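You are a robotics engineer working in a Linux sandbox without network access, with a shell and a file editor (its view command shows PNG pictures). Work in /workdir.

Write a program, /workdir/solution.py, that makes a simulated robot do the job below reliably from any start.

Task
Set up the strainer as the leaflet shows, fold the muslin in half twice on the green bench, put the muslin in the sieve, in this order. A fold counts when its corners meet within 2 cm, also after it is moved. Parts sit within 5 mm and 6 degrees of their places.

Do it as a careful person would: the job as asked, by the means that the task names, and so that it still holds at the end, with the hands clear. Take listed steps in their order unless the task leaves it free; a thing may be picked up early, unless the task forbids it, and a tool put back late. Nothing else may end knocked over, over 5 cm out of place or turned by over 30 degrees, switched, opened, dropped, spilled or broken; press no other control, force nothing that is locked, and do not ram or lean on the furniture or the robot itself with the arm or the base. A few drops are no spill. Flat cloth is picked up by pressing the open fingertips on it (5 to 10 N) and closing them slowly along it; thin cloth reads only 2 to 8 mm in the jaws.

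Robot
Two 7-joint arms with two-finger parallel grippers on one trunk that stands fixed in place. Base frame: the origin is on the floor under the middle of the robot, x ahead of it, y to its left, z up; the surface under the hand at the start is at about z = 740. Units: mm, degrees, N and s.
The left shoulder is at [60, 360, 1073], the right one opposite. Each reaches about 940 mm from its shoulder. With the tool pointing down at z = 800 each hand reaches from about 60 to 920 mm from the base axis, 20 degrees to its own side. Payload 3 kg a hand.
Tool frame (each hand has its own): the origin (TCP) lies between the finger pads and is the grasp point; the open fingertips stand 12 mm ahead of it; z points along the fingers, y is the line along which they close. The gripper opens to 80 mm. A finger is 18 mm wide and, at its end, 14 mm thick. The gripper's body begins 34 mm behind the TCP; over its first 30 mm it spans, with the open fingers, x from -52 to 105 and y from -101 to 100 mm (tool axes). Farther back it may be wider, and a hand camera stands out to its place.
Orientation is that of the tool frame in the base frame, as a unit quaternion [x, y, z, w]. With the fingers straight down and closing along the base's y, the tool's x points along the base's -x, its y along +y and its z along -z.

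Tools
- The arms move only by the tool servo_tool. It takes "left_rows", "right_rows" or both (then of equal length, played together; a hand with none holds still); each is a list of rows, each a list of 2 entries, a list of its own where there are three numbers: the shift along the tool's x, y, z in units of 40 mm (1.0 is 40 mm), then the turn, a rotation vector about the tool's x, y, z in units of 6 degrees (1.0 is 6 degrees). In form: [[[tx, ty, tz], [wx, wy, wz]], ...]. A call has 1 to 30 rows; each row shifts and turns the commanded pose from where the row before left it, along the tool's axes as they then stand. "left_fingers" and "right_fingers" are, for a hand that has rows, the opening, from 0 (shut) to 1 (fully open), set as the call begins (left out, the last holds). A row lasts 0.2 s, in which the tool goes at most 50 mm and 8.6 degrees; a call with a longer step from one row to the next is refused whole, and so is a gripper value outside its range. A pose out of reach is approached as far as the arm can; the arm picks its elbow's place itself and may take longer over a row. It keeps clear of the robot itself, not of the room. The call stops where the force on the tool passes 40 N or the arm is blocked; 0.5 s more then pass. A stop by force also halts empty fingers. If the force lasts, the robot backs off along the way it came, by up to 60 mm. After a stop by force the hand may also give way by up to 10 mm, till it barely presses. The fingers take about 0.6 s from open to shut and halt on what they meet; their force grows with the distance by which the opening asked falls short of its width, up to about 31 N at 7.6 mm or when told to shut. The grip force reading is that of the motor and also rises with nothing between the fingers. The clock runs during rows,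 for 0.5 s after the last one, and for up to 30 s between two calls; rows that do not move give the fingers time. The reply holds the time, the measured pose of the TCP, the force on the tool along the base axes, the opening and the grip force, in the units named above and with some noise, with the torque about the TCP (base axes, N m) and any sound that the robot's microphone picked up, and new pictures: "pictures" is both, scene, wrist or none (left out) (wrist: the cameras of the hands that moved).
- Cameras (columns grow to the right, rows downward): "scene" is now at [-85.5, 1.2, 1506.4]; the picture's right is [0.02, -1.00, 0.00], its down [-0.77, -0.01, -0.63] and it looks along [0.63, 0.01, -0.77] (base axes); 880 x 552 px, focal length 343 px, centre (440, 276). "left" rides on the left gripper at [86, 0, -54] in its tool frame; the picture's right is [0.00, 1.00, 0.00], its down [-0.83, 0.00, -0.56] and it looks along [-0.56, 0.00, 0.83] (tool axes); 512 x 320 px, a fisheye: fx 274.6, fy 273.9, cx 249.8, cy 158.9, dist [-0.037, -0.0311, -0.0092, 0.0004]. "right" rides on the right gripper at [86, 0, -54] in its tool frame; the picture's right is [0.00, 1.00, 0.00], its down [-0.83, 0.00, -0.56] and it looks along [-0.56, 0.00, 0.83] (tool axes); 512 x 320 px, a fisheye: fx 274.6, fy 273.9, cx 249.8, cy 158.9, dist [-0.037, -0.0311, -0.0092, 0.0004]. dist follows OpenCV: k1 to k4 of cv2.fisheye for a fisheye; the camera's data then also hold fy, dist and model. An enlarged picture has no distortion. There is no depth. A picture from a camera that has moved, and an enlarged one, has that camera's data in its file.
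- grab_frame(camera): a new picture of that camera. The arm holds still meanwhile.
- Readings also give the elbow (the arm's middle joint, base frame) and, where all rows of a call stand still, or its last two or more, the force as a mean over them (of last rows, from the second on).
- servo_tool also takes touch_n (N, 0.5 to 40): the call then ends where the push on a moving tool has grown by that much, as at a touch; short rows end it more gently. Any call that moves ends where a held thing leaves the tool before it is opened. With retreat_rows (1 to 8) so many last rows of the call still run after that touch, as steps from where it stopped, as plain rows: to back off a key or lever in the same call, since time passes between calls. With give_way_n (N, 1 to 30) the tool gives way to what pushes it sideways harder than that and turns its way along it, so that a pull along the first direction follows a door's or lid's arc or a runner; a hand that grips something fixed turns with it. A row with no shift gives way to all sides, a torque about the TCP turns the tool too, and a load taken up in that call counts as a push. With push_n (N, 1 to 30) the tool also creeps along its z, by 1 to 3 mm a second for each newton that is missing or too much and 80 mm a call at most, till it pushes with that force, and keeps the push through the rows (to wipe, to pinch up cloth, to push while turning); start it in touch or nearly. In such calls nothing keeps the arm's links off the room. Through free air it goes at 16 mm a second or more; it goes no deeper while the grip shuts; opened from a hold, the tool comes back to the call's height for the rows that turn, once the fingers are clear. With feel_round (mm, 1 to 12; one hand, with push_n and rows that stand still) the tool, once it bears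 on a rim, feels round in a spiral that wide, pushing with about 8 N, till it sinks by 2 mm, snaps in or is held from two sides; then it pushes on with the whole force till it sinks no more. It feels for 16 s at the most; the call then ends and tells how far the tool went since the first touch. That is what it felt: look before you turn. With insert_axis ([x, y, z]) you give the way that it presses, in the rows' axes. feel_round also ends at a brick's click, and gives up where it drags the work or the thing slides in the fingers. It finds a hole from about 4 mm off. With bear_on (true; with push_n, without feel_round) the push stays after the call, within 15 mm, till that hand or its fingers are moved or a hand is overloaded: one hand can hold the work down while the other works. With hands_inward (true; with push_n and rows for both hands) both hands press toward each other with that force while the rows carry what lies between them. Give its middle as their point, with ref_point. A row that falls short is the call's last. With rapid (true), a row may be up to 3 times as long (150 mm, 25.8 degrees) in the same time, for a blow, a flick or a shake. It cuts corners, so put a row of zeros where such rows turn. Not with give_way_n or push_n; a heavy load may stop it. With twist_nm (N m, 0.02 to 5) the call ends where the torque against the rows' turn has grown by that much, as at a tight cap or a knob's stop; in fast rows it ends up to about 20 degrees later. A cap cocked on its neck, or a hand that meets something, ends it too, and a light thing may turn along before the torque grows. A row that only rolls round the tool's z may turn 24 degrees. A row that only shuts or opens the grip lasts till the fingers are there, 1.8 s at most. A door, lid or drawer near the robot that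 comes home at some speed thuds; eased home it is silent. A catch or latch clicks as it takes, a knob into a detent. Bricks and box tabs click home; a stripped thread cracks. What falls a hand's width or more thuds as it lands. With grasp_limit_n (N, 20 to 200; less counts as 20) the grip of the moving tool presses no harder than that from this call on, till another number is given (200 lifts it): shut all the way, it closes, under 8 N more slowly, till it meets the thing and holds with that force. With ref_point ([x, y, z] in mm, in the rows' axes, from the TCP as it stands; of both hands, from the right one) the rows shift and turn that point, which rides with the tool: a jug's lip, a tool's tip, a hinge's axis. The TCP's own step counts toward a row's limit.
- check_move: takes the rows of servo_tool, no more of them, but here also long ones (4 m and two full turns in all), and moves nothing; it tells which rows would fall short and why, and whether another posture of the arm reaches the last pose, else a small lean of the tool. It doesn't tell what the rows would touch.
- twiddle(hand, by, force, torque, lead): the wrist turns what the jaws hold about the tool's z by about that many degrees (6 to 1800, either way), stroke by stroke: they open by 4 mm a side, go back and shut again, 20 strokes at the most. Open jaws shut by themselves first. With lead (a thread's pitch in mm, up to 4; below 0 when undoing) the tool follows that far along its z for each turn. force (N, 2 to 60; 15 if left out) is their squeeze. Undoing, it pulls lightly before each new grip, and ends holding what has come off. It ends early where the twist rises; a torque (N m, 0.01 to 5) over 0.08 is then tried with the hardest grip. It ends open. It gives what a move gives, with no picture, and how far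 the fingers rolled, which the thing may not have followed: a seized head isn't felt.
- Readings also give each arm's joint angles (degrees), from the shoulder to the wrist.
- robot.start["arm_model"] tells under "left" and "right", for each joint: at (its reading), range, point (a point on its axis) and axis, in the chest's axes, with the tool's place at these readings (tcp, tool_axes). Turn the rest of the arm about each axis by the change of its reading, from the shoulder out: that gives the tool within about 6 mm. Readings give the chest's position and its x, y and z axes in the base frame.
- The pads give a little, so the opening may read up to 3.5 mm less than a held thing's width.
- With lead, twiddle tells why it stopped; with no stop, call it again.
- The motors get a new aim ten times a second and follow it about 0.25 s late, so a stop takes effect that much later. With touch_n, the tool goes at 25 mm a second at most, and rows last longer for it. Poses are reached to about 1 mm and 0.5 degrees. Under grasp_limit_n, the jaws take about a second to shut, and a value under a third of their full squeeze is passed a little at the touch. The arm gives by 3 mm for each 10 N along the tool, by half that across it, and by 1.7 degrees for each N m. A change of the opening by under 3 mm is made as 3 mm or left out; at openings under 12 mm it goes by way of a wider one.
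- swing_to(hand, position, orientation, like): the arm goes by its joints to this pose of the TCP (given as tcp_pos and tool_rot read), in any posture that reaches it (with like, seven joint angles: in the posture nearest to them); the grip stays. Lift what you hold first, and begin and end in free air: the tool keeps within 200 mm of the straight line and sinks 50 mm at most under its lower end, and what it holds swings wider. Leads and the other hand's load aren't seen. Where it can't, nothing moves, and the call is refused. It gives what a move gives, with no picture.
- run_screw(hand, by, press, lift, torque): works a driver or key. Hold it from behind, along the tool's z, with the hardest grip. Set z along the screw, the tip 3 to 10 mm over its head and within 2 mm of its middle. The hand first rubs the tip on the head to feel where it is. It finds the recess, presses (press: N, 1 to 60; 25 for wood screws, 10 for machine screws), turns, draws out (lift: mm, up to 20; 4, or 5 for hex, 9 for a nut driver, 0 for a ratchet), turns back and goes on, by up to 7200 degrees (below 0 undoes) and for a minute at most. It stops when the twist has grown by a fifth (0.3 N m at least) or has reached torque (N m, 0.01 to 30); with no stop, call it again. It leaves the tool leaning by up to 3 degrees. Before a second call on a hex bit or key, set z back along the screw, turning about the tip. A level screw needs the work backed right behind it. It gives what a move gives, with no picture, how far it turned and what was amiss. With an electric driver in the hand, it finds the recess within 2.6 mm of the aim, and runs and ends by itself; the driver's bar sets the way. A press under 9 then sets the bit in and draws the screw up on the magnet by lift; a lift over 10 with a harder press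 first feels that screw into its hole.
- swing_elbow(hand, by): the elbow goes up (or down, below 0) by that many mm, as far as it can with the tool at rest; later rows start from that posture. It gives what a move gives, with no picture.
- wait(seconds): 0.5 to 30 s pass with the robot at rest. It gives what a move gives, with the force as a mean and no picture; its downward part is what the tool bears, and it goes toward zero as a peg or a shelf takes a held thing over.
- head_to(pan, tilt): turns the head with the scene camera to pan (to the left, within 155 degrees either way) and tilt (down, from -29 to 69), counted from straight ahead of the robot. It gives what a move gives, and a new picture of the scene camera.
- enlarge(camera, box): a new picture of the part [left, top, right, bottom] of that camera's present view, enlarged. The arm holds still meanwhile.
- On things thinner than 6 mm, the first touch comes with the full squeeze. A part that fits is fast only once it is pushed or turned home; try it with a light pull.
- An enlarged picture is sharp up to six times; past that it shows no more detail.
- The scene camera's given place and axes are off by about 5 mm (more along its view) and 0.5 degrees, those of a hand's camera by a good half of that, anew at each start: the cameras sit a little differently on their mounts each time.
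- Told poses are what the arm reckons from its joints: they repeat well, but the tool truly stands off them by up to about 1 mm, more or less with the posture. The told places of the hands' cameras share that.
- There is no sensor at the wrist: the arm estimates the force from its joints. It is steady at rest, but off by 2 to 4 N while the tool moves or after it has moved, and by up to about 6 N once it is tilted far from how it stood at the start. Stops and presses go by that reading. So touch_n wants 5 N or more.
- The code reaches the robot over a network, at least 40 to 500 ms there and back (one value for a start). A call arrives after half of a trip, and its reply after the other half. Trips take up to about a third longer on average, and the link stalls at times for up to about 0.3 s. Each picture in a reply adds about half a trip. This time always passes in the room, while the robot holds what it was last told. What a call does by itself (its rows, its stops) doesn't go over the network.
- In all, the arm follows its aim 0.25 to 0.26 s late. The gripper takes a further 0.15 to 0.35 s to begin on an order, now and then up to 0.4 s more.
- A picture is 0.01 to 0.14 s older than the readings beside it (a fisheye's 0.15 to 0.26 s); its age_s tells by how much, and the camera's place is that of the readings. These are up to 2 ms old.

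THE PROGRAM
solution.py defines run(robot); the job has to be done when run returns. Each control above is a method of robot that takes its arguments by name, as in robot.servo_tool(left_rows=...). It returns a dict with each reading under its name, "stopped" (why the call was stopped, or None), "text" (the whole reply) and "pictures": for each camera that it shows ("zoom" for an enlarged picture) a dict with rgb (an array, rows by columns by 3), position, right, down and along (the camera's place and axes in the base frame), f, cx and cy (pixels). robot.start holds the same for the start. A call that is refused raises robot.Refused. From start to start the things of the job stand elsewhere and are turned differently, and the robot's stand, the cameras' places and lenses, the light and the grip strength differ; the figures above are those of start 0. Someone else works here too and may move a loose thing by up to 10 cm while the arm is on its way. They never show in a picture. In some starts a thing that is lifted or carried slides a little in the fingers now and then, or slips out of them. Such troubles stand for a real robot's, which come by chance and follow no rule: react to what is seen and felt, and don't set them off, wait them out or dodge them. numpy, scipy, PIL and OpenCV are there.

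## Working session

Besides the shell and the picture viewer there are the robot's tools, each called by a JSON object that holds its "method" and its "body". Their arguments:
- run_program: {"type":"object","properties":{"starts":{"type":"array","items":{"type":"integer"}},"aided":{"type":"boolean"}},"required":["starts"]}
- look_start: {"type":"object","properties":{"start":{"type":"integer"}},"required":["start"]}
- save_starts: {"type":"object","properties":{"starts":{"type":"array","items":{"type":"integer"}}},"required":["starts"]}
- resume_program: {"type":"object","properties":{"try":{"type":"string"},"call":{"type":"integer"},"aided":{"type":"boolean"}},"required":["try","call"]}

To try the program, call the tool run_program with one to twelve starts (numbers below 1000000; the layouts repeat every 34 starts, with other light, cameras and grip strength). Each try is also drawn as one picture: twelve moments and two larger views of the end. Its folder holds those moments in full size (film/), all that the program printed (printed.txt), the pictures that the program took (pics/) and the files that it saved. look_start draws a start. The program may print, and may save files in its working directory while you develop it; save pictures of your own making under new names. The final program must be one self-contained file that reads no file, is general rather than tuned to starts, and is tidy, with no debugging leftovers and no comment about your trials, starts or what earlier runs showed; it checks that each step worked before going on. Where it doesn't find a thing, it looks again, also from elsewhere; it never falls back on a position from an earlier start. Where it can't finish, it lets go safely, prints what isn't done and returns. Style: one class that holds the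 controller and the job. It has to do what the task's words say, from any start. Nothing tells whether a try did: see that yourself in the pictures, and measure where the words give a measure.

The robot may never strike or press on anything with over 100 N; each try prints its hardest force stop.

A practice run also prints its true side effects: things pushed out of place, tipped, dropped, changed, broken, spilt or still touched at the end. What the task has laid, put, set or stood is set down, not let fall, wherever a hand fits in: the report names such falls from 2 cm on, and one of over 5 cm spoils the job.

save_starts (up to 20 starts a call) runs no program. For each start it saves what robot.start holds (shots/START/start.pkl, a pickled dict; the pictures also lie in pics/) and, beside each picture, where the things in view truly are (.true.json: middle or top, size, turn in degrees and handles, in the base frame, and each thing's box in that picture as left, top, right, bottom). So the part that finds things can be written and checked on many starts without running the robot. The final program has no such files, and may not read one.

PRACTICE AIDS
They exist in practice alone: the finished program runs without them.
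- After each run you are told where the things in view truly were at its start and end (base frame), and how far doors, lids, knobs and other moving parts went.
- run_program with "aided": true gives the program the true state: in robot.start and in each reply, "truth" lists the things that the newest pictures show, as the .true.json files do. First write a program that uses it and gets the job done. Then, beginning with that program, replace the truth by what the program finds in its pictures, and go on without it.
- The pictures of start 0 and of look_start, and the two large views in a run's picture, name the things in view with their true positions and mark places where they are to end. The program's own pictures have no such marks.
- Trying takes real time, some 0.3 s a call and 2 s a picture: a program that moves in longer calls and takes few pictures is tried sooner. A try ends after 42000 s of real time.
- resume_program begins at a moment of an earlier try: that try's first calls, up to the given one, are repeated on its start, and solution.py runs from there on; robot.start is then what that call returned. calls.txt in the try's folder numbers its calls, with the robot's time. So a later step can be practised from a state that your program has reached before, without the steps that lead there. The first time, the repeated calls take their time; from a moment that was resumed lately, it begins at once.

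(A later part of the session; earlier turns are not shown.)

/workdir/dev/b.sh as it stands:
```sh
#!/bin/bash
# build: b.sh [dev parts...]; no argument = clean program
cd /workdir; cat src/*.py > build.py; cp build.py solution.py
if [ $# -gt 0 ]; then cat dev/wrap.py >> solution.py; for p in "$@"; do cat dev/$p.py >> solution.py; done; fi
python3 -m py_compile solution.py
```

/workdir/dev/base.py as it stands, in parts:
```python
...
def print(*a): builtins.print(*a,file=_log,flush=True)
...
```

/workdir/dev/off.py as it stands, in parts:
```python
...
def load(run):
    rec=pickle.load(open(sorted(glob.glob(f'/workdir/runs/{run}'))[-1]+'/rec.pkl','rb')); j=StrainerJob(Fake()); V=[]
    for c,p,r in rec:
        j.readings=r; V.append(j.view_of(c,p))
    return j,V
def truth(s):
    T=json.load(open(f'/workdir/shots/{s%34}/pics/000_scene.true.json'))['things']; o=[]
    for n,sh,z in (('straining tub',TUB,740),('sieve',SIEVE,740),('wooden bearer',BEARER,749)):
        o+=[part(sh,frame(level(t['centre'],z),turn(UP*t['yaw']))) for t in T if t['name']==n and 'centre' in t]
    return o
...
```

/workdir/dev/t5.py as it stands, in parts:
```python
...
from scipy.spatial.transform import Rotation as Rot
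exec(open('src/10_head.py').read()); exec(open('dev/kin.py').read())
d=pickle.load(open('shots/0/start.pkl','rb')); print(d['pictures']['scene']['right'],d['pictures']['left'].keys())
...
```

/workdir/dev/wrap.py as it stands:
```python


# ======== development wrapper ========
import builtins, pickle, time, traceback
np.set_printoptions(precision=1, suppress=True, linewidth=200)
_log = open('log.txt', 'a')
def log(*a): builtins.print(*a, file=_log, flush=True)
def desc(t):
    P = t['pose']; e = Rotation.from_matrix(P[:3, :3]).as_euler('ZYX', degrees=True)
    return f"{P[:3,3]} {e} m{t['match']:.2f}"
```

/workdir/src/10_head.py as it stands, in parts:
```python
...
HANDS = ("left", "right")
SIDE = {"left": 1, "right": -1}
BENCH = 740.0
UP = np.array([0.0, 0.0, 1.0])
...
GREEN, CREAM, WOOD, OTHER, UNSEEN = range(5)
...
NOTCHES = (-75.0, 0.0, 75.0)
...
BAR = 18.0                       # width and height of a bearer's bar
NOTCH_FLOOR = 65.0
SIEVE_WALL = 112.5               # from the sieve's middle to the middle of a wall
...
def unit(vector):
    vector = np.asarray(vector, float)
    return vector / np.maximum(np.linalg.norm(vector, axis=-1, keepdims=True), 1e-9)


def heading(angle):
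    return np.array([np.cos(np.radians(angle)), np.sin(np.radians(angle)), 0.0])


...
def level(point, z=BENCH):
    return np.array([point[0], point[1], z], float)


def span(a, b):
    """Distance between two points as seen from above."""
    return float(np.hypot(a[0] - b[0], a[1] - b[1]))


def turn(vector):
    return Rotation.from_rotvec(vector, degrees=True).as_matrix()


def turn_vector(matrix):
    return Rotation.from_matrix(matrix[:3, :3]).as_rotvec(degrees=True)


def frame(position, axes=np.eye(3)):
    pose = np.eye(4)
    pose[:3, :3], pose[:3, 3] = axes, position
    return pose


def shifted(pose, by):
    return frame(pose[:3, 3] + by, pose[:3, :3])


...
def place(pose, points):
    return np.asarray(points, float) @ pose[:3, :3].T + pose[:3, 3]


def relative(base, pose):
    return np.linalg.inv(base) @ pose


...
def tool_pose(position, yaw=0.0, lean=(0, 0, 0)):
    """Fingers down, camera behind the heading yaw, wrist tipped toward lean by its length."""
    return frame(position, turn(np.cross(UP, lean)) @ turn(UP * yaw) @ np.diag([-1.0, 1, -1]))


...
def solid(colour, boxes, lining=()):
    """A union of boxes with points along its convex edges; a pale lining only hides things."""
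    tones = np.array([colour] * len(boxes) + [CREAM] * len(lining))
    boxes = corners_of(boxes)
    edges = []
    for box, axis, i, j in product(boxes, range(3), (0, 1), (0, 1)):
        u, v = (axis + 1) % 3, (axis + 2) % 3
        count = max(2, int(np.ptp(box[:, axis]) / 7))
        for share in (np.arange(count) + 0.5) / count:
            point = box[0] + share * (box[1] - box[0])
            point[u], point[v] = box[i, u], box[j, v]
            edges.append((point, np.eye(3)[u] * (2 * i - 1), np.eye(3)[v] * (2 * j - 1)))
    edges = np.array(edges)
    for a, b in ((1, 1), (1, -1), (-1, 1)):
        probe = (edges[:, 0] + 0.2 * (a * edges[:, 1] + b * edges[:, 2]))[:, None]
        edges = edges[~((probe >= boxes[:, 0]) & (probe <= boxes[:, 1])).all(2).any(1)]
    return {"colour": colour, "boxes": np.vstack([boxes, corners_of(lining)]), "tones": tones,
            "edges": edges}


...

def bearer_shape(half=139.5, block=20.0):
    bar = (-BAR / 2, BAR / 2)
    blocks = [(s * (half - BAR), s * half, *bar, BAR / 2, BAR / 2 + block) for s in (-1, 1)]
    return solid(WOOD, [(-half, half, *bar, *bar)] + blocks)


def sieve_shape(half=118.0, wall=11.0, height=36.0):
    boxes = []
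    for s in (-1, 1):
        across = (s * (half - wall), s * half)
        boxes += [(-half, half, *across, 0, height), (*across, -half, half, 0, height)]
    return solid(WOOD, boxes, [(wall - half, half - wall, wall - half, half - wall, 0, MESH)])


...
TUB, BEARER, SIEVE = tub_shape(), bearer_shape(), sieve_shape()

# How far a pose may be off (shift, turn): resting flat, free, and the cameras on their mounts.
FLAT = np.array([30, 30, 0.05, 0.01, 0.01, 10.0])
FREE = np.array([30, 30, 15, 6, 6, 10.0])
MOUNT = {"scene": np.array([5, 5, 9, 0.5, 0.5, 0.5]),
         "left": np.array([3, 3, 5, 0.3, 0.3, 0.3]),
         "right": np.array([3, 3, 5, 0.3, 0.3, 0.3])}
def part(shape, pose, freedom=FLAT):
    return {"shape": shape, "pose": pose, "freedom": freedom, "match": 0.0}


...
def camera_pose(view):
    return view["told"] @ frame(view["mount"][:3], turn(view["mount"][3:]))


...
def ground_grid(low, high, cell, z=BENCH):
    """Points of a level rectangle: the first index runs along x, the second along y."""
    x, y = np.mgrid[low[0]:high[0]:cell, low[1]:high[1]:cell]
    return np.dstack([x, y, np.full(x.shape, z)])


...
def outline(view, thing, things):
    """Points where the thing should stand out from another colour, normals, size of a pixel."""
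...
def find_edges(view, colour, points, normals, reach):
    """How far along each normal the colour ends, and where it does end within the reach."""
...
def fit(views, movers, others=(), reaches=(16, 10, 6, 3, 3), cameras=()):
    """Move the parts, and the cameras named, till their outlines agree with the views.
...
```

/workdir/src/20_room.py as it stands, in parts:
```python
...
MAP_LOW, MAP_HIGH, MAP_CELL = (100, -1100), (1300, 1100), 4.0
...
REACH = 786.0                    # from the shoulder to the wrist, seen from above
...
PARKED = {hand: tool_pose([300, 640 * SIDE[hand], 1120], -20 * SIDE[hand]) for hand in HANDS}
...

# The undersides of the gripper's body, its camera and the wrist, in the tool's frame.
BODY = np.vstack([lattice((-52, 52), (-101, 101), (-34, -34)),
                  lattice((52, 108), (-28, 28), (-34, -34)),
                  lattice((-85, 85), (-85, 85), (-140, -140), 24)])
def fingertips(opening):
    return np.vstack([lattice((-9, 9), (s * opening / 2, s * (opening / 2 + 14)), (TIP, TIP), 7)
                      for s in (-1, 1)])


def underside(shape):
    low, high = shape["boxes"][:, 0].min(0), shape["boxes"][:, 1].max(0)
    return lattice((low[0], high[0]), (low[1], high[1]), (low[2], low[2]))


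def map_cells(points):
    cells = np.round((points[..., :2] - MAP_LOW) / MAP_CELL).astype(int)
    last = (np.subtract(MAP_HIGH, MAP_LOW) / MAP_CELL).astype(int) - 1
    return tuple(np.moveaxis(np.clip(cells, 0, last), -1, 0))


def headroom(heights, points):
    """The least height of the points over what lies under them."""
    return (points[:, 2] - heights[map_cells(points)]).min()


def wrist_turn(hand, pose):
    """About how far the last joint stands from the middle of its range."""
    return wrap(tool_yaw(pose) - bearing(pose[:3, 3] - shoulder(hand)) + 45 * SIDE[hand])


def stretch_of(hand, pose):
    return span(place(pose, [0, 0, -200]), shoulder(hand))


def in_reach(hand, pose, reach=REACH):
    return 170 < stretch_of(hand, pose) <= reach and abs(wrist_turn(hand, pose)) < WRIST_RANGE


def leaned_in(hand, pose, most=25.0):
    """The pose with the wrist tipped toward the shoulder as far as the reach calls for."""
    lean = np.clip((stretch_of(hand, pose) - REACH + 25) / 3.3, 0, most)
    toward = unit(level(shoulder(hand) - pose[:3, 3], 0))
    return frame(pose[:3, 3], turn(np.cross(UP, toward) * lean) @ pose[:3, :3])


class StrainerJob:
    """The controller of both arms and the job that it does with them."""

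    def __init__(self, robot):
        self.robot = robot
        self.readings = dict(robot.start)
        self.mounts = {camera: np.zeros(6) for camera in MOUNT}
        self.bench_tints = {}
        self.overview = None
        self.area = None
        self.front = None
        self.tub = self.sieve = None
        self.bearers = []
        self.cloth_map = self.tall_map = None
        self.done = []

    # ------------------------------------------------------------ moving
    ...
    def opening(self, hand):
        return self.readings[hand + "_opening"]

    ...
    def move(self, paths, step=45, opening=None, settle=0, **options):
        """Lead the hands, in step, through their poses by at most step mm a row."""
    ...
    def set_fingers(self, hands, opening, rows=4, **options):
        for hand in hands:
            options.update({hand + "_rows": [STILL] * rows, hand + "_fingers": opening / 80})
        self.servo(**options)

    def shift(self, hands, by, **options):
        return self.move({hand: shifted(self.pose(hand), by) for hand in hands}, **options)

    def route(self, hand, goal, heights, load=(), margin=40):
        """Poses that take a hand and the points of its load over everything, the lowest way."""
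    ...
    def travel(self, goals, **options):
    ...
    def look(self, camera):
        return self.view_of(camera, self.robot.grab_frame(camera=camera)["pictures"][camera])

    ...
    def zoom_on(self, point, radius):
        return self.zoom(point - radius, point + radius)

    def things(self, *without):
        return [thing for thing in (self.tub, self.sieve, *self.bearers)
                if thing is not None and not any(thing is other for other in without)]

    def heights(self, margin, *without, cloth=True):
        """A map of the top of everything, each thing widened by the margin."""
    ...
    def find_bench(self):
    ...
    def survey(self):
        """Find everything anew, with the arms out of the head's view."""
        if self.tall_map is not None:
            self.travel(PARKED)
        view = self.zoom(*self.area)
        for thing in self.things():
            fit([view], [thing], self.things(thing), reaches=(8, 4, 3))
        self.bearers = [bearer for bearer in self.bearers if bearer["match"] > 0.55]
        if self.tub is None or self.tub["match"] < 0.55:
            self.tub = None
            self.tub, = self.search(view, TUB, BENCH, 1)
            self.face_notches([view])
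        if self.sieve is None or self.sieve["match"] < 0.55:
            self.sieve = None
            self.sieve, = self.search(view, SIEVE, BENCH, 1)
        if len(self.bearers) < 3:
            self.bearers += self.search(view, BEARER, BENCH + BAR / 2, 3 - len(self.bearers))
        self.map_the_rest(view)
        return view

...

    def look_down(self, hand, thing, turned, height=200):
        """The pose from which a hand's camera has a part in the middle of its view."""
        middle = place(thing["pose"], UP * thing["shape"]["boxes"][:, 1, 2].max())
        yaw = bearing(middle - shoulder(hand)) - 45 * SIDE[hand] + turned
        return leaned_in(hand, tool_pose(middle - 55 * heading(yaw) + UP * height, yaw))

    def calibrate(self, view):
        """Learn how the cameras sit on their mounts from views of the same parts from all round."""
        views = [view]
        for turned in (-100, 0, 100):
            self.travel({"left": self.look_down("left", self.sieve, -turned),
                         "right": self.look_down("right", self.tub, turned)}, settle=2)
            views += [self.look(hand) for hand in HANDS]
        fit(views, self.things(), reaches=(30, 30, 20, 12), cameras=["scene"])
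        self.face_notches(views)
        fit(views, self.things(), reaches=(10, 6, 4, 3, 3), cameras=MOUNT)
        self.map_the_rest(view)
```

View /workdir/view/a.png

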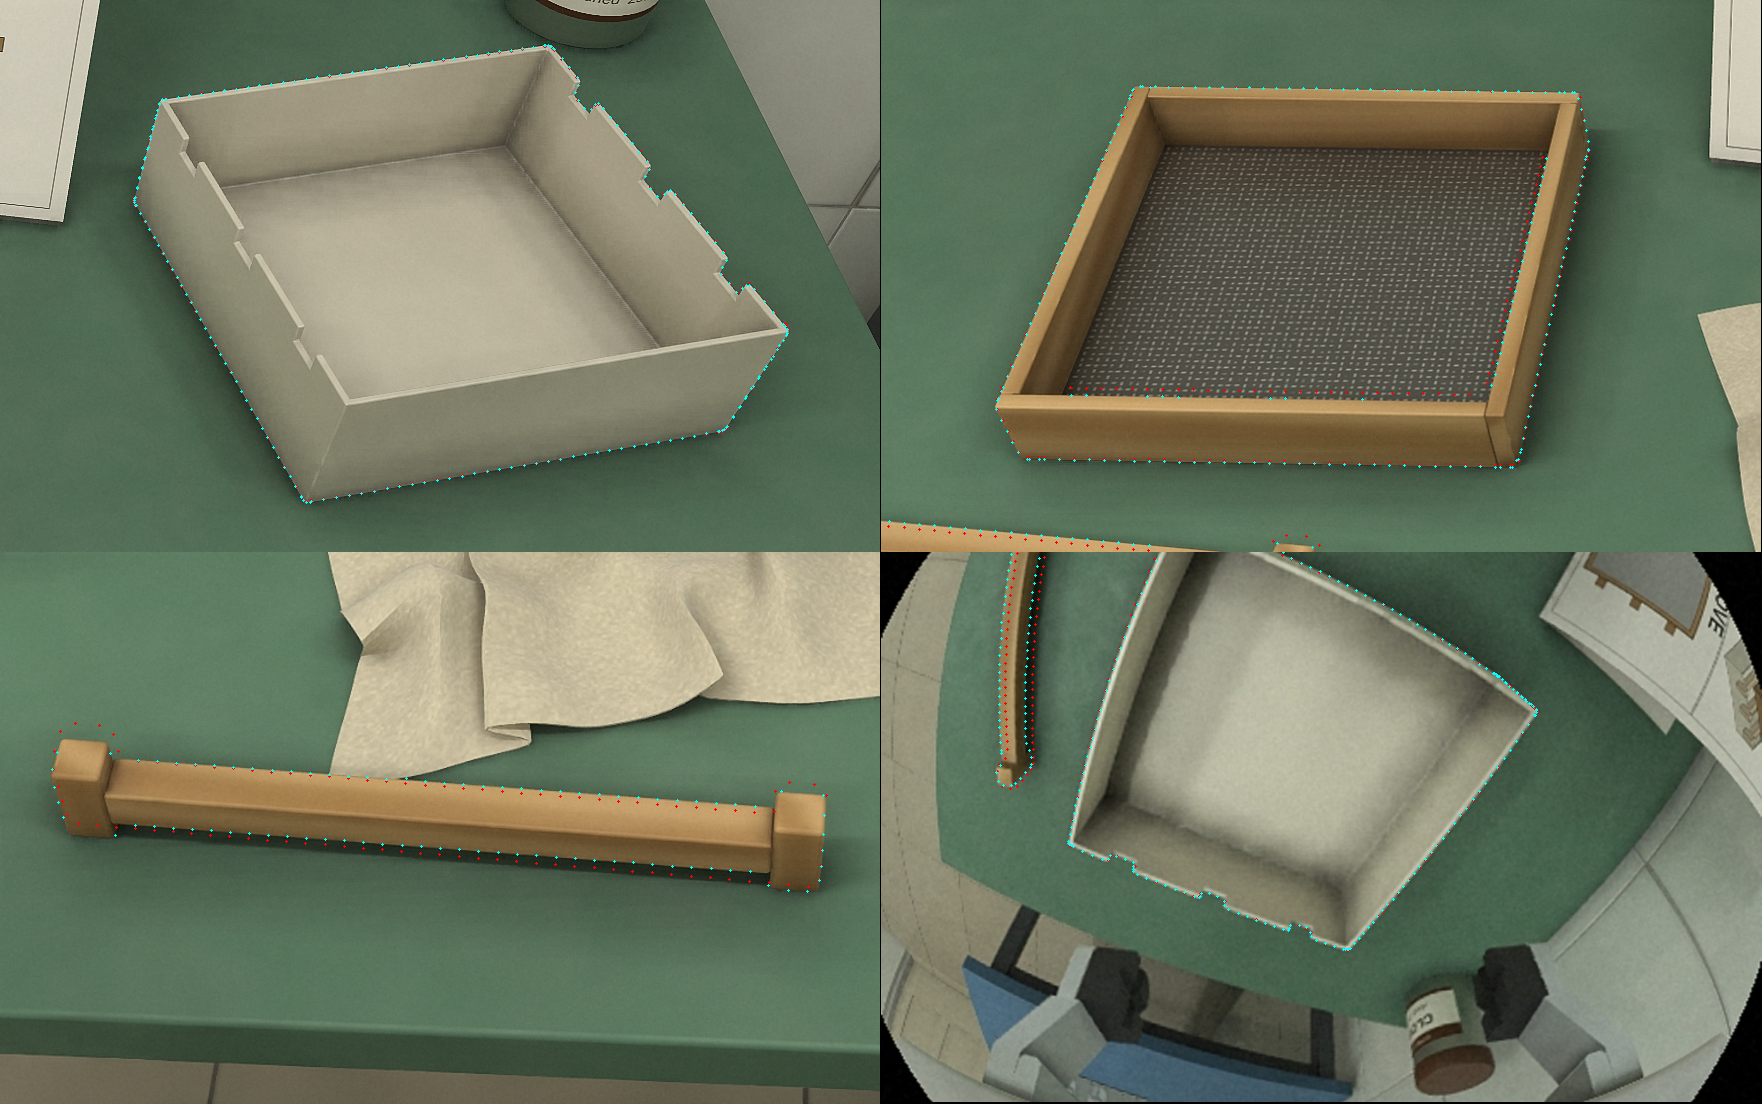

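```bash
cd /workdir && python3 - <<'E'
s=open('src/10_head.py').read()
s=s.replace('''def bearer_shape(half=139.5, block=20.0):''','''def bearer_shape(half=139.5):''').replace("*bar, BAR / 2, BAR / 2 + block) for","*bar, -BLOCK / 2, BLOCK / 2) for").replace("[(-half, half, *bar, *bar)]","[(BAR - half, half - BAR, *bar, *bar)]")
s=s.replace("NOTCH_FLOOR = 65.0","BLOCK = 38.0                     # height of its end blocks\nNOTCH_FLOOR = 65.0").replace("wall=11.0","wall=9.0").replace("112.5 ","113.5 ")
open('src/10_head.py','w').write(s)
E
sed -i 's/BENCH + BAR \/ 2, 3/BENCH + BLOCK \/ 2, 3/' src/20_room.py; sed -i 's/BEARER,749/BEARER,759/' dev/off.py
cat > dev/t7.py <<'E'
exec(open('dev/off.py').read())
from collections import defaultdict
res=defaultdict(list)
for s in (7,21,22,25,27,33):
    j,V=load(f'032_start{s}'); V=V[1:]; T=truth(s); T0=truth(s)
    fit(V,T,reaches=(30,30,20,12),cameras=['scene']); fit(V,T,reaches=(10,6,4,3,3),cameras=MOUNT)
    print(s,*j.mounts.values()); print('   ',*[f"{(a['pose']-b['pose'])[:2,3].round(1)}{a['match']:.2f}" for a,b in zip(T,T0)])
    for v in V:
        for t,n in zip(T,'TSBBB'):
            P,N,px=outline(v,t,T)
            if not len(P): continue
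            o,f=find_edges(v,t['shape']['colour'],P,N,np.maximum(3,4*px)); L=place(np.linalg.inv(t['pose']),P); Nc=N@camera_pose(v)[:3,:3]
            for l,oo,ff,p,nc in zip(L,o,f,px,Nc):
                if ff and p<3.5:
                    k=(n,round(abs(l[1])) if n=='B' else round(abs(l[:2]).max()),round(l[2])); res[k+(v['camera']=='scene',)].append(oo)
for k,v in sorted(res.items()):
    if len(v)>60: print(k,len(v),round(np.median(v),2),round(np.std(v),2))
E
python3 dev/t7.py
```

```text
7 [-1.89  6.43 -1.    0.05 -0.28 -0.05] [-0.52  2.93  1.76  0.01 -0.07 -0.05] [ 1.99 -0.   10.55 -0.19  0.12 -0.02]
    [0.2 0.2]0.92 [-0.3 -1.1]0.97 [ 0.5 -1.4]0.90 [ 0.6 -0.7]0.95 [-0.  -0.6]0.94
21 [  4.69   4.8  -14.93  -0.23   0.19   0.37] [ 4.03  2.03  0.12 -0.16  0.35  0.05] [ 0.92  2.19  0.02 -0.07  0.19  0.12]
    [0.1 0.5]0.98 [-0.3 -0.2]0.98 [0.  0.1]0.91 [-1.1  0. ]0.92 [-0.6 -0.6]0.96
22 [ 3.67 -4.02 -2.33  0.54  0.01 -0.01] [ 2.7   4.47 -4.08  0.15  0.15  0.13] [ 0.88  0.97 -1.46  0.17 -0.37  0.18]
    [ 0.2 -0. ]0.93 [-0.3 -0.4]0.99 [-1.   0.6]0.94 [-0.3 -1.3]0.88 [-0.4 -0.9]0.92
25 [ 3.85  5.23 -7.89 -0.23  0.16  0.16] [-1.26  0.11 -0.92 -0.12  0.39 -0.24] [-0.58 -0.96 -7.59 -0.14  0.44 -0.42]
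    [0.1 0.2]0.90 [-0.4 -0.2]0.98 [-1.  -0.6]0.96 [-0.1 -0. ]0.92 [1.2 0.3]0.93
27 [ 2.15 -0.55 -8.74  0.02  0.26  0.05] [-1.35  0.06 -2.75 -0.17  0.32  0.08] [-0.06 -0.19 -0.2  -0.19  0.08  0.05]
    [-0.4 -0.2]0.94 [-0.3 -0.3]0.99 [-1.7 -0.1]0.95 [-0.7 -0. ]0.94 [-0.2 -0.3]0.94
33 [-3.56 -2.08 -1.    0.11  0.14 -0.07] [ 0.03 -0.81  1.44  0.01 -0.21  0.16] [ 2.1   2.71 -3.45  0.06  0.25  0.21]
    [-0.3  0.6]0.99 [ 0.4 -0.4]0.98 [-0.5 -0.3]0.98 [-0.7  0.7]0.95 [-0.2 -0.5]0.94
('B', 4, -19, False) 67 -1.17 1.47
('B', 4, 19, False) 92 -0.74 1.62
('B', 9, -19, False) 170 -0.95 1.42
('B', 9, -19, True) 72 -0.95 0.92
('B', 9, -15, False) 116 -1.17 1.63
('B', 9, -9, False) 1313 -0.29 1.5
('B', 9, -9, True) 604 -0.42 0.63
('B', 9, -8, False) 82 -0.93 0.88
('B', 9, 0, False) 83 -0.95 0.82
('B', 9, 8, False) 80 -1.05 1.06
('B', 9, 9, False) 1265 -0.32 0.83
('B', 9, 9, True) 602 -0.61 0.47
('B', 9, 15, False) 131 -1.57 1.47
('B', 9, 19, False) 154 -0.82 1.46
('B', 9, 19, True) 72 -0.88 0.52
('S', 109, 36, False) 405 -0.12 0.64
('S', 109, 36, True) 319 -0.24 0.54
('S', 118, 0, False) 508 -0.48 1.13
('S', 118, 0, True) 429 -1.04 0.58
('S', 118, 36, False) 2081 0.0 0.39
('S', 118, 36, True) 444 -0.34 0.62
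('T', 119, 75, False) 69 0.13 0.41
('T', 120, 0, False) 810 0.08 1.06
('T', 120, 0, True) 860 -0.41 0.39
('T', 120, 65, False) 199 0.08 0.87
('T', 120, 68, False) 101 0.27 0.54
('T', 120, 72, False) 77 0.0 0.36
('T', 120, 75, False) 1730 0.04 0.27
('T', 120, 75, True) 377 -0.36 0.27
```

```bash
cd /workdir && python3 - <<'E'
s=open('src/10_head.py').read()
s=s.replace('''    return {"colour": colour, "boxes": np.vstack''','''    if colour == WOOD:
        edges[:, 0] -= BEVEL * (edges[:, 1] + edges[:, 2])
    return {"colour": colour, "boxes": np.vstack''').replace("NOTCH_FLOOR = 65.0","BEVEL = 0.35                     # wooden edges are rounded\nNOTCH_FLOOR = 65.0")
s=s.replace('''FREE = np.array([30, 30, 15, 6, 6, 10.0])''','''FREE = np.array([30, 30, 15, 6, 6, 10.0])
HELD = np.array([20, 0.7, 8, 1.5, 6, 0.4])''').replace("resting flat, free, and the cameras on their mounts","resting flat, free, in the jaws, on a camera's mount")
open('src/10_head.py','w').write(s)
s=open('src/20_room.py').read()
s=s.replace('''def leaned_in(hand, pose, most=25.0):
    """The pose with the wrist tipped toward the shoulder as far as the reach calls for."""
    lean = np.clip((stretch_of(hand, pose) - REACH + 25) / 3.3, 0, most)''','''def leaned_in(hand, pose, most=25.0, reach=REACH - 25):
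    """The pose with the wrist tipped toward the shoulder as far as the reach calls for."""
    lean = np.clip((stretch_of(hand, pose) - reach) / 3.3, 0, most)''')
s=s.replace('''class StrainerJob:''','''def symmetries(shape):
    return [frame(0, turn(UP * yaw)) for yaw in range(0, 360, 180 if shape is BEARER else 90)]


def grips_of(shape):
    """Ways to grip a part, the best first: the tool in the part's frame as it comes and as it holds.

    Jaws that come rolled, to keep clear of something, turn the part square to them as they shut.
    Only grips marked exact are good for fitting the part.
    """
    if shape is BEARER:
        spots = [((-x, 0, 0), abs(x - 55) / 40, x in (55, 70)) for x in (55, 70, 30, 0, 90, 105, -40, -80)]
        rolls = [(0, 0), (0, 4), (12, 4), (-12, 4), (18, 4), (-18, 4), (24, 6), (-24, 6)]
    else:
        spots = [((0, y, 21), 0, True) for y in (SIEVE_WALL, -SIEVE_WALL)]
        rolls = [(0, 0)]
    grips = []
    for (spot, cost, exact), (roll, rise) in product(spots, rolls):
        back = frame([0, 0, -rise])
        grips.append({"come": tool_pose(spot, 0, (0, roll, 0)) @ back, "hold": tool_pose(spot) @ back,
                      "cost": cost + abs(roll) / 8 + rise / 8, "exact": exact})
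    return sorted(grips, key=lambda grip: grip["cost"])


for _shape, _name, _rest, _width in ((BEARER, "bearer", BENCH + BLOCK / 2, BAR), (SIEVE, "sieve", BENCH, 9.0)):
    _shape.update(name=_name, rest=_rest, width=_width, grips=grips_of(_shape), underside=underside(_shape))


class StrainerJob:''')
s=s.replace('''        self.done = []
''','''        self.load = None
        self.done = []
''')
s=s.replace('''        for turned in (-100, 0, 100):
            self.travel({"left": self.look_down("left", self.sieve, -turned),
                         "right": self.look_down("right", self.tub, turned)}, settle=2)
''','''        subjects = sorted((self.sieve, self.tub), key=lambda thing: -thing["pose"][1, 3])
        for turned in (-100, 0, 100):
            self.travel({hand: self.look_down(hand, thing, -turned * SIDE[hand])
                         for hand, thing in zip(HANDS, subjects)}, settle=2)
''').replace("def look_down(self, hand, thing, turned, height=200)","def look_down(self, hand, thing, turned, height=210)").replace("middle - 55 * heading(yaw)","middle - 70 * heading(yaw)")
open('src/20_room.py','w').write(s)
E
cat > src/30_strainer.py <<'E'

    # ------------------------------------------------------------ setting up the strainer

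    def seats(self, shape):
        """Where parts of this shape belong on the tub; x runs along the bearers."""
        if shape is SIEVE:
            return [self.tub["pose"] @ frame([0, 0, NOTCH_FLOOR + BAR])]
        return [self.tub["pose"] @ frame([0, y, NOTCH_FLOOR + BAR / 2]) for y in NOTCHES]

    def sits_on(self, thing, seat):
        shape = thing["shape"]
        marks = [(120, 0, 0), (-120, 0, 0)] + ([(0, 120, 0), (0, -120, 0)] if shape is SIEVE else [])
        return any(np.abs(place(relative(seat, thing["pose"] @ same), marks) - marks).max() < 4
                   for same in symmetries(shape))

    def is_seated(self, thing):
        return any(self.sits_on(thing, seat) for seat in self.seats(thing["shape"]))

    def takings(self, thing, pose, hard, soft):
        """The ways in which a hand can get at a part that lies at this pose."""
        shape = thing["shape"]
        tips = fingertips(shape["width"] + 14)
        for hand, same, grip in product(HANDS, symmetries(shape), shape["grips"]):
            tool = pose @ same @ grip["come"]
            if (in_reach(hand, tool) and headroom(hard, place(tool, BODY)) > 3
                    and headroom(hard, place(tool, tips)) > 0):
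                on_cloth = headroom(soft, place(tool, tips)) < 0
                yield dict(grip, hand=hand, same=same, thing=thing, cost=grip["cost"] + 4 * on_cloth
                           + abs(wrist_turn(hand, tool)) / 200 + stretch_of(hand, tool) / 400)

    def plan_fitting(self, takings):
        """Of these ways to take a part, the best from which the same hand can seat it."""
        plans = []
        for taking in takings:
            hand, shape = taking["hand"], taking["thing"]["shape"]
            if not taking["exact"]:
                continue
            free = [seat for seat in self.seats(shape)
                    if not any(self.sits_on(bearer, seat) for bearer in self.bearers)]
            seat = max(free, key=lambda seat: span(seat[:3, 3], (0, 0)))
            for goal in (seat, seat @ frame(0, turn(UP * 180))):
                tool = leaned_in(hand, goal @ taking["hold"], 5, REACH)
                if in_reach(hand, tool, REACH + 10):
                    cost = (taking["cost"] + abs(wrist_turn(hand, tool)) / 200 + stretch_of(hand, tool) / 200
                            + 20 * self.tall_map[map_cells(place(tool, BODY))].mean() ** 0.3)
                    plans.append(dict(taking, cost=cost, seat=relative(self.tub["pose"], goal)))
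        return min(plans, key=lambda plan: plan["cost"], default=None)

    def plan_move(self, thing):
        """Seat the part if one hand can; else bring it to the nearest free spot from which one can."""
        shape, pose = thing["shape"], thing["pose"]
        hard, soft = self.heights(4, thing, cloth=False), self.heights(16, thing)
        takings = sorted(self.takings(thing, pose, hard, soft), key=lambda taking: taking["cost"])
        plan = self.plan_fitting(takings)
        if plan or not takings:
            return plan
        points = ground_grid(self.area[0] + 40, self.area[1], 25, shape["rest"]).reshape(-1, 3)
        points = points[np.linalg.norm(points - pose[:3, 3], axis=1) < 700]
        roomy = self.heights(16, thing, cloth=False)
        for point, yaw in product(sorted(points, key=lambda point: span(point, pose[:3, 3])), (90, 0)):
            spot = frame(point, turn(UP * yaw))
            foot = place(spot, shape["underside"])
            if headroom(soft, foot) < -1 or foot[:, 0].min() < self.area[0, 0] + 15:
                continue
            onward = [taking for taking in self.takings(thing, spot, roomy, soft) if taking["cost"] < 3.5
                      and in_reach(taking["hand"], spot @ taking["same"] @ taking["come"], REACH - 20)]
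            if self.plan_fitting(onward):
                for taking in takings:
                    goals = [spot @ same for same in symmetries(shape)]
                    goals.sort(key=lambda goal: -goal[:3, 0] @ (pose @ taking["same"])[:3, 0])
                    for goal in goals:
                        tool = goal @ taking["hold"]
                        if in_reach(taking["hand"], tool) and headroom(roomy, place(tool, BODY)) > 3:
                            return dict(taking, cost=taking["cost"] + 30, spot=goal)
        return None

    def take(self, plan):
        """Look at the part once more from above, grip it and draw it clear."""
        hand, thing = plan["hand"], plan["thing"]
        shape = thing["shape"]
        thing["pose"] = thing["pose"] @ plan["same"]
        self.travel({other: PARKED[other] for other in HANDS if other != hand})
        self.travel({hand: shifted(thing["pose"] @ plan["come"], UP * 130)}, opening=60, settle=2)
        before = thing["pose"]
        fit([self.look(hand)], [thing], self.things(thing))
        if thing["match"] < 0.55 or span(before[:3, 3], thing["pose"][:3, 3]) > 8:
            raise RuntimeError(f"the {shape['name']} is not where it was seen")
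        tool = thing["pose"] @ plan["come"]
        self.move({hand: tool @ frame([0, 0, -38])}, opening=shape["width"] + 14, step=30)
        if self.move({hand: tool}, touch_n=9):
            raise RuntimeError(f"the hand met something on its way to the {shape['name']}")
        self.set_fingers([hand], 0)
        self.load = dict(plan, origin=thing["pose"], held=np.linalg.inv(plan["hold"]))
        self.feel_load()
        foot = place(thing["pose"], shape["underside"])
        if ndimage.binary_dilation(self.cloth_map, iterations=6)[map_cells(foot)].any():
            cloth = ground_grid(MAP_LOW, MAP_HIGH, MAP_CELL)[self.cloth_map].mean(0)
            away = unit(level(tool[:3, 1] * (tool[:3, 1] @ (thing["pose"][:3, 3] - cloth)), 0))
            hard = self.heights(4, thing, cloth=False)
            points = np.vstack([foot, place(tool, BODY), place(tool, fingertips(shape["width"]))])
            slide = UP * 4
            while span(slide, (0, 0)) < 50 and headroom(hard, points + slide + 10 * away) > 0:
                slide = slide + 10 * away
            self.move({hand: [shifted(tool, UP * 4), shifted(tool, slide)]}, step=12)
        self.shift([hand], UP * 25, step=15)

    def feel_load(self):
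        hand, thing = self.load["hand"], self.load["thing"]
        if abs(self.opening(hand) - thing["shape"]["width"]) > 4:
            raise RuntimeError(f"the {thing['shape']['name']} is not square in the jaws")
        thing["pose"] = self.pose(hand) @ self.load["held"]

    def see_load(self, *also):
        """Measure how the part sits in the jaws, and with it the other parts named."""
        self.feel_load()
        hand, thing = self.load["hand"], self.load["thing"]
        thing["freedom"] = HELD
        movers = [thing, *also]
        fit([self.look(hand), self.zoom_on(thing["pose"][:3, 3], 190)], movers, self.things(*movers))
        if thing["match"] < 0.3:
            raise RuntimeError(f"the {thing['shape']['name']} is not seen in the jaws")
        self.load["held"] = relative(self.pose(hand), thing["pose"])

    def tool_for(self, goal, above):
        """The tool's pose that holds the load this far above a goal."""
        tool = shifted(goal, UP * above) @ np.linalg.inv(self.load["held"])
        return leaned_in(self.load["hand"], tool, 5, REACH)

    def carry(self, goal, above):
        hand, thing = self.load["hand"], self.load["thing"]
        load = place(self.load["held"], thing["shape"]["underside"])
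        path = self.route(hand, self.tool_for(goal, above), self.heights(12, thing), load, margin=22)
        self.move({hand: path}, step=36, settle=2)

    def release(self, hand, width):
        self.set_fingers([hand], width + 14)
        self.load = None
        clear = self.pose(hand) @ frame([0, 0, -40])
        self.move({hand: [clear, leaned_in(hand, shifted(clear, UP * 100))]}, step=30, settle=2)

    def set_down(self, goal):
        hand, thing = self.load["hand"], self.load["thing"]
        self.carry(goal, 25)
        self.see_load()
        self.move({hand: [self.tool_for(goal, 25), self.tool_for(goal, 8)]}, step=15)
        self.move({hand: self.tool_for(goal, -3)}, touch_n=6, step=3)
        thing.update(pose=goal, freedom=FLAT)
        self.release(hand, thing["shape"]["width"])

    def lower_onto(self, goal):
        """Line the load up just over its seat and lower it. Tells whether it went all the way."""
        hand, thing = self.load["hand"], self.load["thing"]
        hover = self.tool_for(goal, 25 if thing["shape"] is BEARER else 17)
        ends = place(self.load["held"], [(-120, 0, 0), (120, 0, 0)])
        for _ in range(3):
            self.move({hand: hover}, step=15)
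            if np.abs(place(hover, ends) - place(self.pose(hand), ends))[:, :2].max() < 0.4:
                break
        self.move({hand: self.tool_for(goal, -3)}, touch_n=6, step=3)
        self.feel_load()
        return self.pose(hand)[2, 3] < self.tool_for(goal, 2.5)[2, 3]

    def seat(self):
        hand, thing = self.load["hand"], self.load["thing"]
        self.carry(self.tub["pose"] @ self.load["seat"], 45)
        for nudge in ((0, 0), (0, 0), (1, 0.8), (-1, -0.8), (1, -0.8), (-1, 0.8)):
            self.see_load(self.tub)
            if self.tub["match"] < 0.3:
                raise RuntimeError("the tub is not where it was seen")
            goal = self.tub["pose"] @ self.load["seat"]
            if self.lower_onto(goal @ frame([*nudge, 0])):
                break
            self.move({hand: self.tool_for(goal, 35)}, step=15, settle=2)
        else:
            raise RuntimeError(f"the {thing['shape']['name']} does not go onto its seat")
        thing.update(pose=goal, freedom=FREE)
        self.release(hand, thing["shape"]["width"])
        views = [self.look(hand), self.zoom_on(self.tub["pose"][:3, 3], 190)]
        fit(views, [thing, self.tub], self.things(thing, self.tub))
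        if self.is_seated(thing):
            thing["freedom"] = FLAT

    def build_step(self):
        """Make the next move toward the finished strainer. Tells whether it already stands."""
        self.survey()
        if len(self.bearers) < len(NOTCHES):
            raise RuntimeError("a bearer is not to be seen")
        loose = [bearer for bearer in self.bearers if not self.is_seated(bearer)]
        if not loose and self.is_seated(self.sieve):
            return True
        plans = [plan for plan in map(self.plan_move, loose or [self.sieve]) if plan]
        if not plans:
            raise RuntimeError("no hand can get at the next part")
        plan = min(plans, key=lambda plan: plan["cost"])
        self.take(plan)
        if "seat" in plan:
            self.seat()
        else:
            self.set_down(plan["spot"])
        return False
E
cat > src/90_job.py <<'E'

    # ------------------------------------------------------------ the whole job

    def let_go(self):
        """Set down what is still held, open the fingers and raise the hands."""
        if self.load and self.opening(self.load["hand"]) > 4:
            hand, origin = self.load["hand"], self.load["origin"]
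            try:
                if span(self.pose(hand)[:3, 3], self.tool_for(origin, 0)[:3, 3]) > 15:
                    self.carry(origin, 25)
                self.move({hand: self.tool_for(origin, -3)}, touch_n=6)
            except RuntimeError as error:
                print(f"While setting a part down: {error}")
            self.release(hand, self.opening(hand))
        self.load = None
        low = [hand for hand in HANDS if self.pose(hand)[2, 3] < BENCH + 150]
        if low:
            self.shift(low, UP * 70, step=20)

    def repeat(self, step, rounds):
        """Run a step until it reports its work as done, recovering from what goes wrong."""
        for _ in range(rounds):
            try:
                if step():
                    return
            except (RuntimeError, self.robot.Refused) as error:
                print(f"Trying again: {error}")
                self.let_go()
        raise RuntimeError("it did not work in the tries allowed")
E
cat >> dev/wrap.py <<'E'
def trace(j, save=True):
    """log the job's steps"""
    j.rec = []
    def hook(name, before=None, after=None):
        f = getattr(j, name)
        def g(*a, **k):
            if before: before(*a, **k)
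            r = f(*a, **k)
            if after: after(r, *a, **k)
            return r
        setattr(j, name, g)
    j.hook = hook; j.calls = 0; j.truth = []
    class R:
        Refused = j.robot.Refused
        def __init__(s, r): s.r = r; s.start = r.start
        def __getattr__(s, n):
            def f(**k):
                j.calls += 1; r = getattr(s.r, n)(**k)
                if r.get('truth') and r.get('pictures'): j.truth = r['truth']['things'] if isinstance(r['truth'], dict) else r['truth']
                if r.get('stopped') and 'asked' not in r['stopped']: L('STOP', r['stopped'][:120])
                for key in r:
                    if not any(x in key for x in ('tcp_pos','tool_rot','ft_','opening','grip_force','joint','elbow','chest','head','truth','pictures','text','stopped','time_s','mean force','taken','stops so far','times;')): L('EXTRA', key, r[key])
                return r
            return f
    j.robot = R(j.robot)
    def L(*a): log(f"[{j.calls} {j.readings['time_s']:.0f}s]", *a)
    j.L = L
    globals()['print'] = lambda *a: (builtins.print(*a), L('PRINT', *a))
    if save: hook('view_of', before=lambda c, p: j.rec.append((c, p, dict({k: v for k, v in j.readings.items() if k not in ('pictures', 'arm_model')}, call=j.calls, truth=j.truth))))
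    hook('calibrate', after=lambda r, v: L('mounts', {k: m.round(2).tolist() for k, m in j.mounts.items()}, desc(j.tub)))
    hook('survey', after=lambda r: L('survey', *[f"{t['pose'][:3,3].round().astype(int)}{t['match']:.2f}" for t in j.things()]))
    hook('take', before=lambda p: L('take', p['hand'], p['thing']['shape']['name'], p['thing']['pose'][:3, 3], 'grip', p['hold'][:3, 3], round(turn_vector(relative(p['hold'], p['come']))[0]), 'cost', round(p['cost'], 1), p['spot'][:2, 3] if 'spot' in p else 'seat'))
    hook('see_load', after=lambda r, *a: L('  held', (j.load['held'] @ j.load['hold'])[:3, 3], turn_vector(j.load['held'] @ j.load['hold']), f"m{j.load['thing']['match']:.2f}", *[desc(t) for t in a]))
    hook('lower_onto', after=lambda r, g: L('  lower', r, relative(g, j.load['thing']['pose'])[:3, 3], turn_vector(relative(g, j.load['thing']['pose'])), j.readings[j.load['hand'] + '_ft_force']))
    hook('seat', before=lambda: setattr(j, 'last', j.load['thing']), after=lambda r: L('  seated', j.is_seated(j.last), desc(dict(j.last, pose=relative(j.tub['pose'], j.last['pose'])))))
def dump(j):
    pickle.dump(j.rec, open('rec.pkl', 'wb'))
    pickle.dump({k: getattr(j, k) for k in ('mounts', 'area', 'front', 'cloth_map', 'tall_map')} | {'poses': [t['pose'] for t in j.things()]}, open('state.pkl', 'wb'))
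E
cat > dev/r2.py <<'E'
def run(robot):
    j=StrainerJob(robot); trace(j)
    try:
        j.find_bench(); j.calibrate(j.survey()); j.repeat(j.build_step,10); j.L('DONE')
    except Exception: log(traceback.format_exc()[-600:])
    finally: dump(j)
E
dev/b.sh r2
```

```text
(no output)
```

{"method": "run_program", "body": {"starts": [7,21,22,27]}}

```text
start 7: the program ran to its end; ended at 226 s after 111 calls; force stops 0; side effects: none; picture: runs/033_start7/film.png
truly, at the start (base frame, mm): straining tub middle [584.0, -418.0, 777.0], turned 122.0 degrees; wooden bearer middle [442.0, 334.0, 759.0], turned -94.0 degrees; wooden bearer middle [443.0, -79.0, 759.0], turned -87.0 degrees; wooden bearer middle [623.0, -195.0, 759.0], turned 0.0 degrees; sieve middle [603.0, 350.0, 758.0], turned -90.0 degrees; muslin middle [617.0, 3.0, 750.0], its own corners [[467.0, 98.0, 741.0], [524.0, -136.0, 741.0], [734.0, -93.0, 741.0], [709.0, 152.0, 741.0]], 57% lying open; green bench top [720.0, 0.0, 740.0], turned -90.0 degrees; sieve top [603.0, 350.0, 744.0], turned -90.0 degrees
truly, at the end (base frame, mm): straining tub middle [582.0, -418.0, 777.0], turned 122.0 degrees; wooden bearer middle [518.0, -456.0, 814.0], turned 122.0 degrees; wooden bearer middle [645.0, -377.0, 814.0], turned 122.0 degrees; wooden bearer middle [581.0, -417.0, 814.0], turned 122.0 degrees; sieve middle [603.0, 350.0, 758.0], turned -90.0 degrees; muslin middle [617.0, 3.0, 750.0], its own corners [[467.0, 98.0, 741.0], [524.0, -136.0, 741.0], [734.0, -93.0, 741.0], [709.0, 152.0, 741.0]], 57% lying open; green bench top [720.0, 0.0, 740.0], turned -90.0 degrees; sieve top [603.0, 350.0, 744.0], turned -90.0 degrees
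Trying again: the bearer is not seen in the jaws

start 21: the program ran to its end; ended at 225 s after 123 calls; force stops 0; side effects: none; picture: runs/033_start21/film.png
truly, at the start (base frame, mm): straining tub middle [790.0, -482.0, 777.0], turned -91.0 degrees; wooden bearer middle [487.0, 302.0, 759.0], turned 90.0 degrees; wooden bearer middle [514.0, -133.0, 759.0], turned 105.0 degrees; wooden bearer middle [558.0, -467.0, 759.0], turned 102.0 degrees; sieve middle [679.0, 256.0, 758.0], turned 58.0 degrees; muslin middle [717.0, -97.0, 750.0], its own corners [[567.0, -2.0, 741.0], [624.0, -237.0, 741.0], [834.0, -194.0, 741.0], [809.0, 52.0, 741.0]], 57% lying open; green bench top [820.0, -100.0, 740.0], turned -90.0 degrees; sieve top [679.0, 256.0, 744.0], turned 58.0 degrees
truly, at the end (base frame, mm): straining tub middle [790.0, -482.0, 777.0], turned -91.0 degrees; wooden bearer middle [486.0, 302.0, 759.0], turned 90.0 degrees; wooden bearer middle [865.0, -484.0, 814.0], turned -91.0 degrees; wooden bearer middle [790.0, -482.0, 814.0], turned -91.0 degrees; sieve middle [679.0, 256.0, 758.0], turned 58.0 degrees; muslin middle [717.0, -97.0, 750.0], its own corners [[567.0, -2.0, 741.0], [624.0, -237.0, 741.0], [834.0, -194.0, 741.0], [809.0, 52.0, 741.0]], 57% lying open; green bench top [820.0, -100.0, 740.0], turned -90.0 degrees; sieve top [679.0, 256.0, 744.0], turned 58.0 degrees
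Trying again: the bearer is not seen in the jaws
Trying again: the bearer is not where it was seen
Trying again: the bearer is not where it was seen
Trying again: the bearer is not where it was seen
Trying again: the bearer is not where it was seen
Trying again: the bearer is not where it was seen
Trying again: the bearer is not where it was seen
Trying again: the bearer is not where it was seen

start 22: the program ran to its end; ended at 88 s after 43 calls; force stops 0; side effects: none; picture: runs/033_start22/film.png
truly, at the start (base frame, mm): straining tub middle [737.0, -374.0, 777.0], turned 97.0 degrees; wooden bearer middle [375.0, 400.0, 759.0], turned 87.0 degrees; wooden bearer middle [389.0, 16.0, 759.0], turned -89.0 degrees; wooden bearer middle [397.0, -392.0, 759.0], turned -105.0 degrees; sieve middle [567.0, 302.0, 758.0], turned 12.0 degrees; muslin middle [585.0, -29.0, 741.0], its own corners [[398.0, 86.0, 770.0], [467.0, -223.0, 741.0], [780.0, -142.0, 741.0], [692.0, 169.0, 741.0]], 100% lying open; green bench top [670.0, 0.0, 740.0], turned -90.0 degrees; sieve top [567.0, 302.0, 744.0], turned 12.0 degrees; leaflet middle [858.0, 16.0, 873.0], turned -82.0 degrees
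truly, at the end (base frame, mm): straining tub middle [737.0, -374.0, 777.0], turned 97.0 degrees; wooden bearer middle [812.0, -364.0, 814.0], turned 97.0 degrees; wooden bearer middle [389.0, 16.0, 759.0], turned -89.0 degrees; wooden bearer middle [397.0, -392.0, 759.0], turned -105.0 degrees; sieve middle [567.0, 302.0, 758.0], turned 12.0 degrees; muslin middle [585.0, -29.0, 741.0], its own corners [[398.0, 86.0, 770.0], [467.0, -223.0, 741.0], [780.0, -142.0, 741.0], [692.0, 169.0, 741.0]], 100% lying open; green bench top [670.0, 0.0, 740.0], turned -90.0 degrees; sieve top [567.0, 302.0, 744.0], turned 12.0 degrees
Trying again: a bearer is not to be seen
Trying again: a bearer is not to be seen
Trying again: a bearer is not to be seen
Trying again: a bearer is not to be seen
Trying again: a bearer is not to be seen
Trying again: a bearer is not to be seen
Trying again: a bearer is not to be seen
Trying again: a bearer is not to be seen
Trying again: a bearer is not to be seen

start 27: the program ran to its end; ended at 119 s after 82 calls; force stops 0; side effects: none; picture: runs/033_start27/film.png
truly, at the start (base frame, mm): straining tub middle [618.0, -315.0, 777.0], turned -85.0 degrees; wooden bearer middle [360.0, 401.0, 759.0], turned -80.0 degrees; wooden bearer middle [375.0, 72.0, 759.0], turned 87.0 degrees; wooden bearer middle [448.0, -366.0, 759.0], turned -89.0 degrees; sieve middle [589.0, 417.0, 758.0], turned 179.0 degrees; muslin middle [567.0, 3.0, 750.0], its own corners [[417.0, 98.0, 741.0], [474.0, -137.0, 741.0], [684.0, -93.0, 741.0], [659.0, 152.0, 741.0]], 57% lying open; green bench top [670.0, 0.0, 740.0], turned -90.0 degrees; sieve top [589.0, 417.0, 744.0], turned 179.0 degrees; leaflet middle [875.0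, -21.0, 873.0], turned -88.0 degrees
truly, at the end (base frame, mm): straining tub middle [607.0, -311.0, 777.0], turned -95.0 degrees; wooden bearer middle [608.0, -311.0, 814.0], turned -95.0 degrees; wooden bearer middle [682.0, -318.0, 814.0], turned 85.0 degrees; wooden bearer middle [448.0, -366.0, 759.0], turned -89.0 degrees; sieve middle [589.0, 417.0, 758.0], turned 179.0 degrees; muslin middle [567.0, 3.0, 750.0], its own corners [[417.0, 98.0, 741.0], [474.0, -137.0, 741.0], [684.0, -93.0, 741.0], [659.0, 152.0, 741.0]], 57% lying open; green bench top [670.0, 0.0, 740.0], turned -90.0 degrees; sieve top [589.0, 417.0, 744.0], turned 179.0 degrees
Trying again: no hand can get at the next part
Trying again: no hand can get at the next part
Trying again: no hand can get at the next part
Trying again: no hand can get at the next part
Trying again: no hand can get at the next part
Trying again: no hand can get at the next part
Trying again: no hand can get at the next part
Trying again: no hand can get at the next part
```

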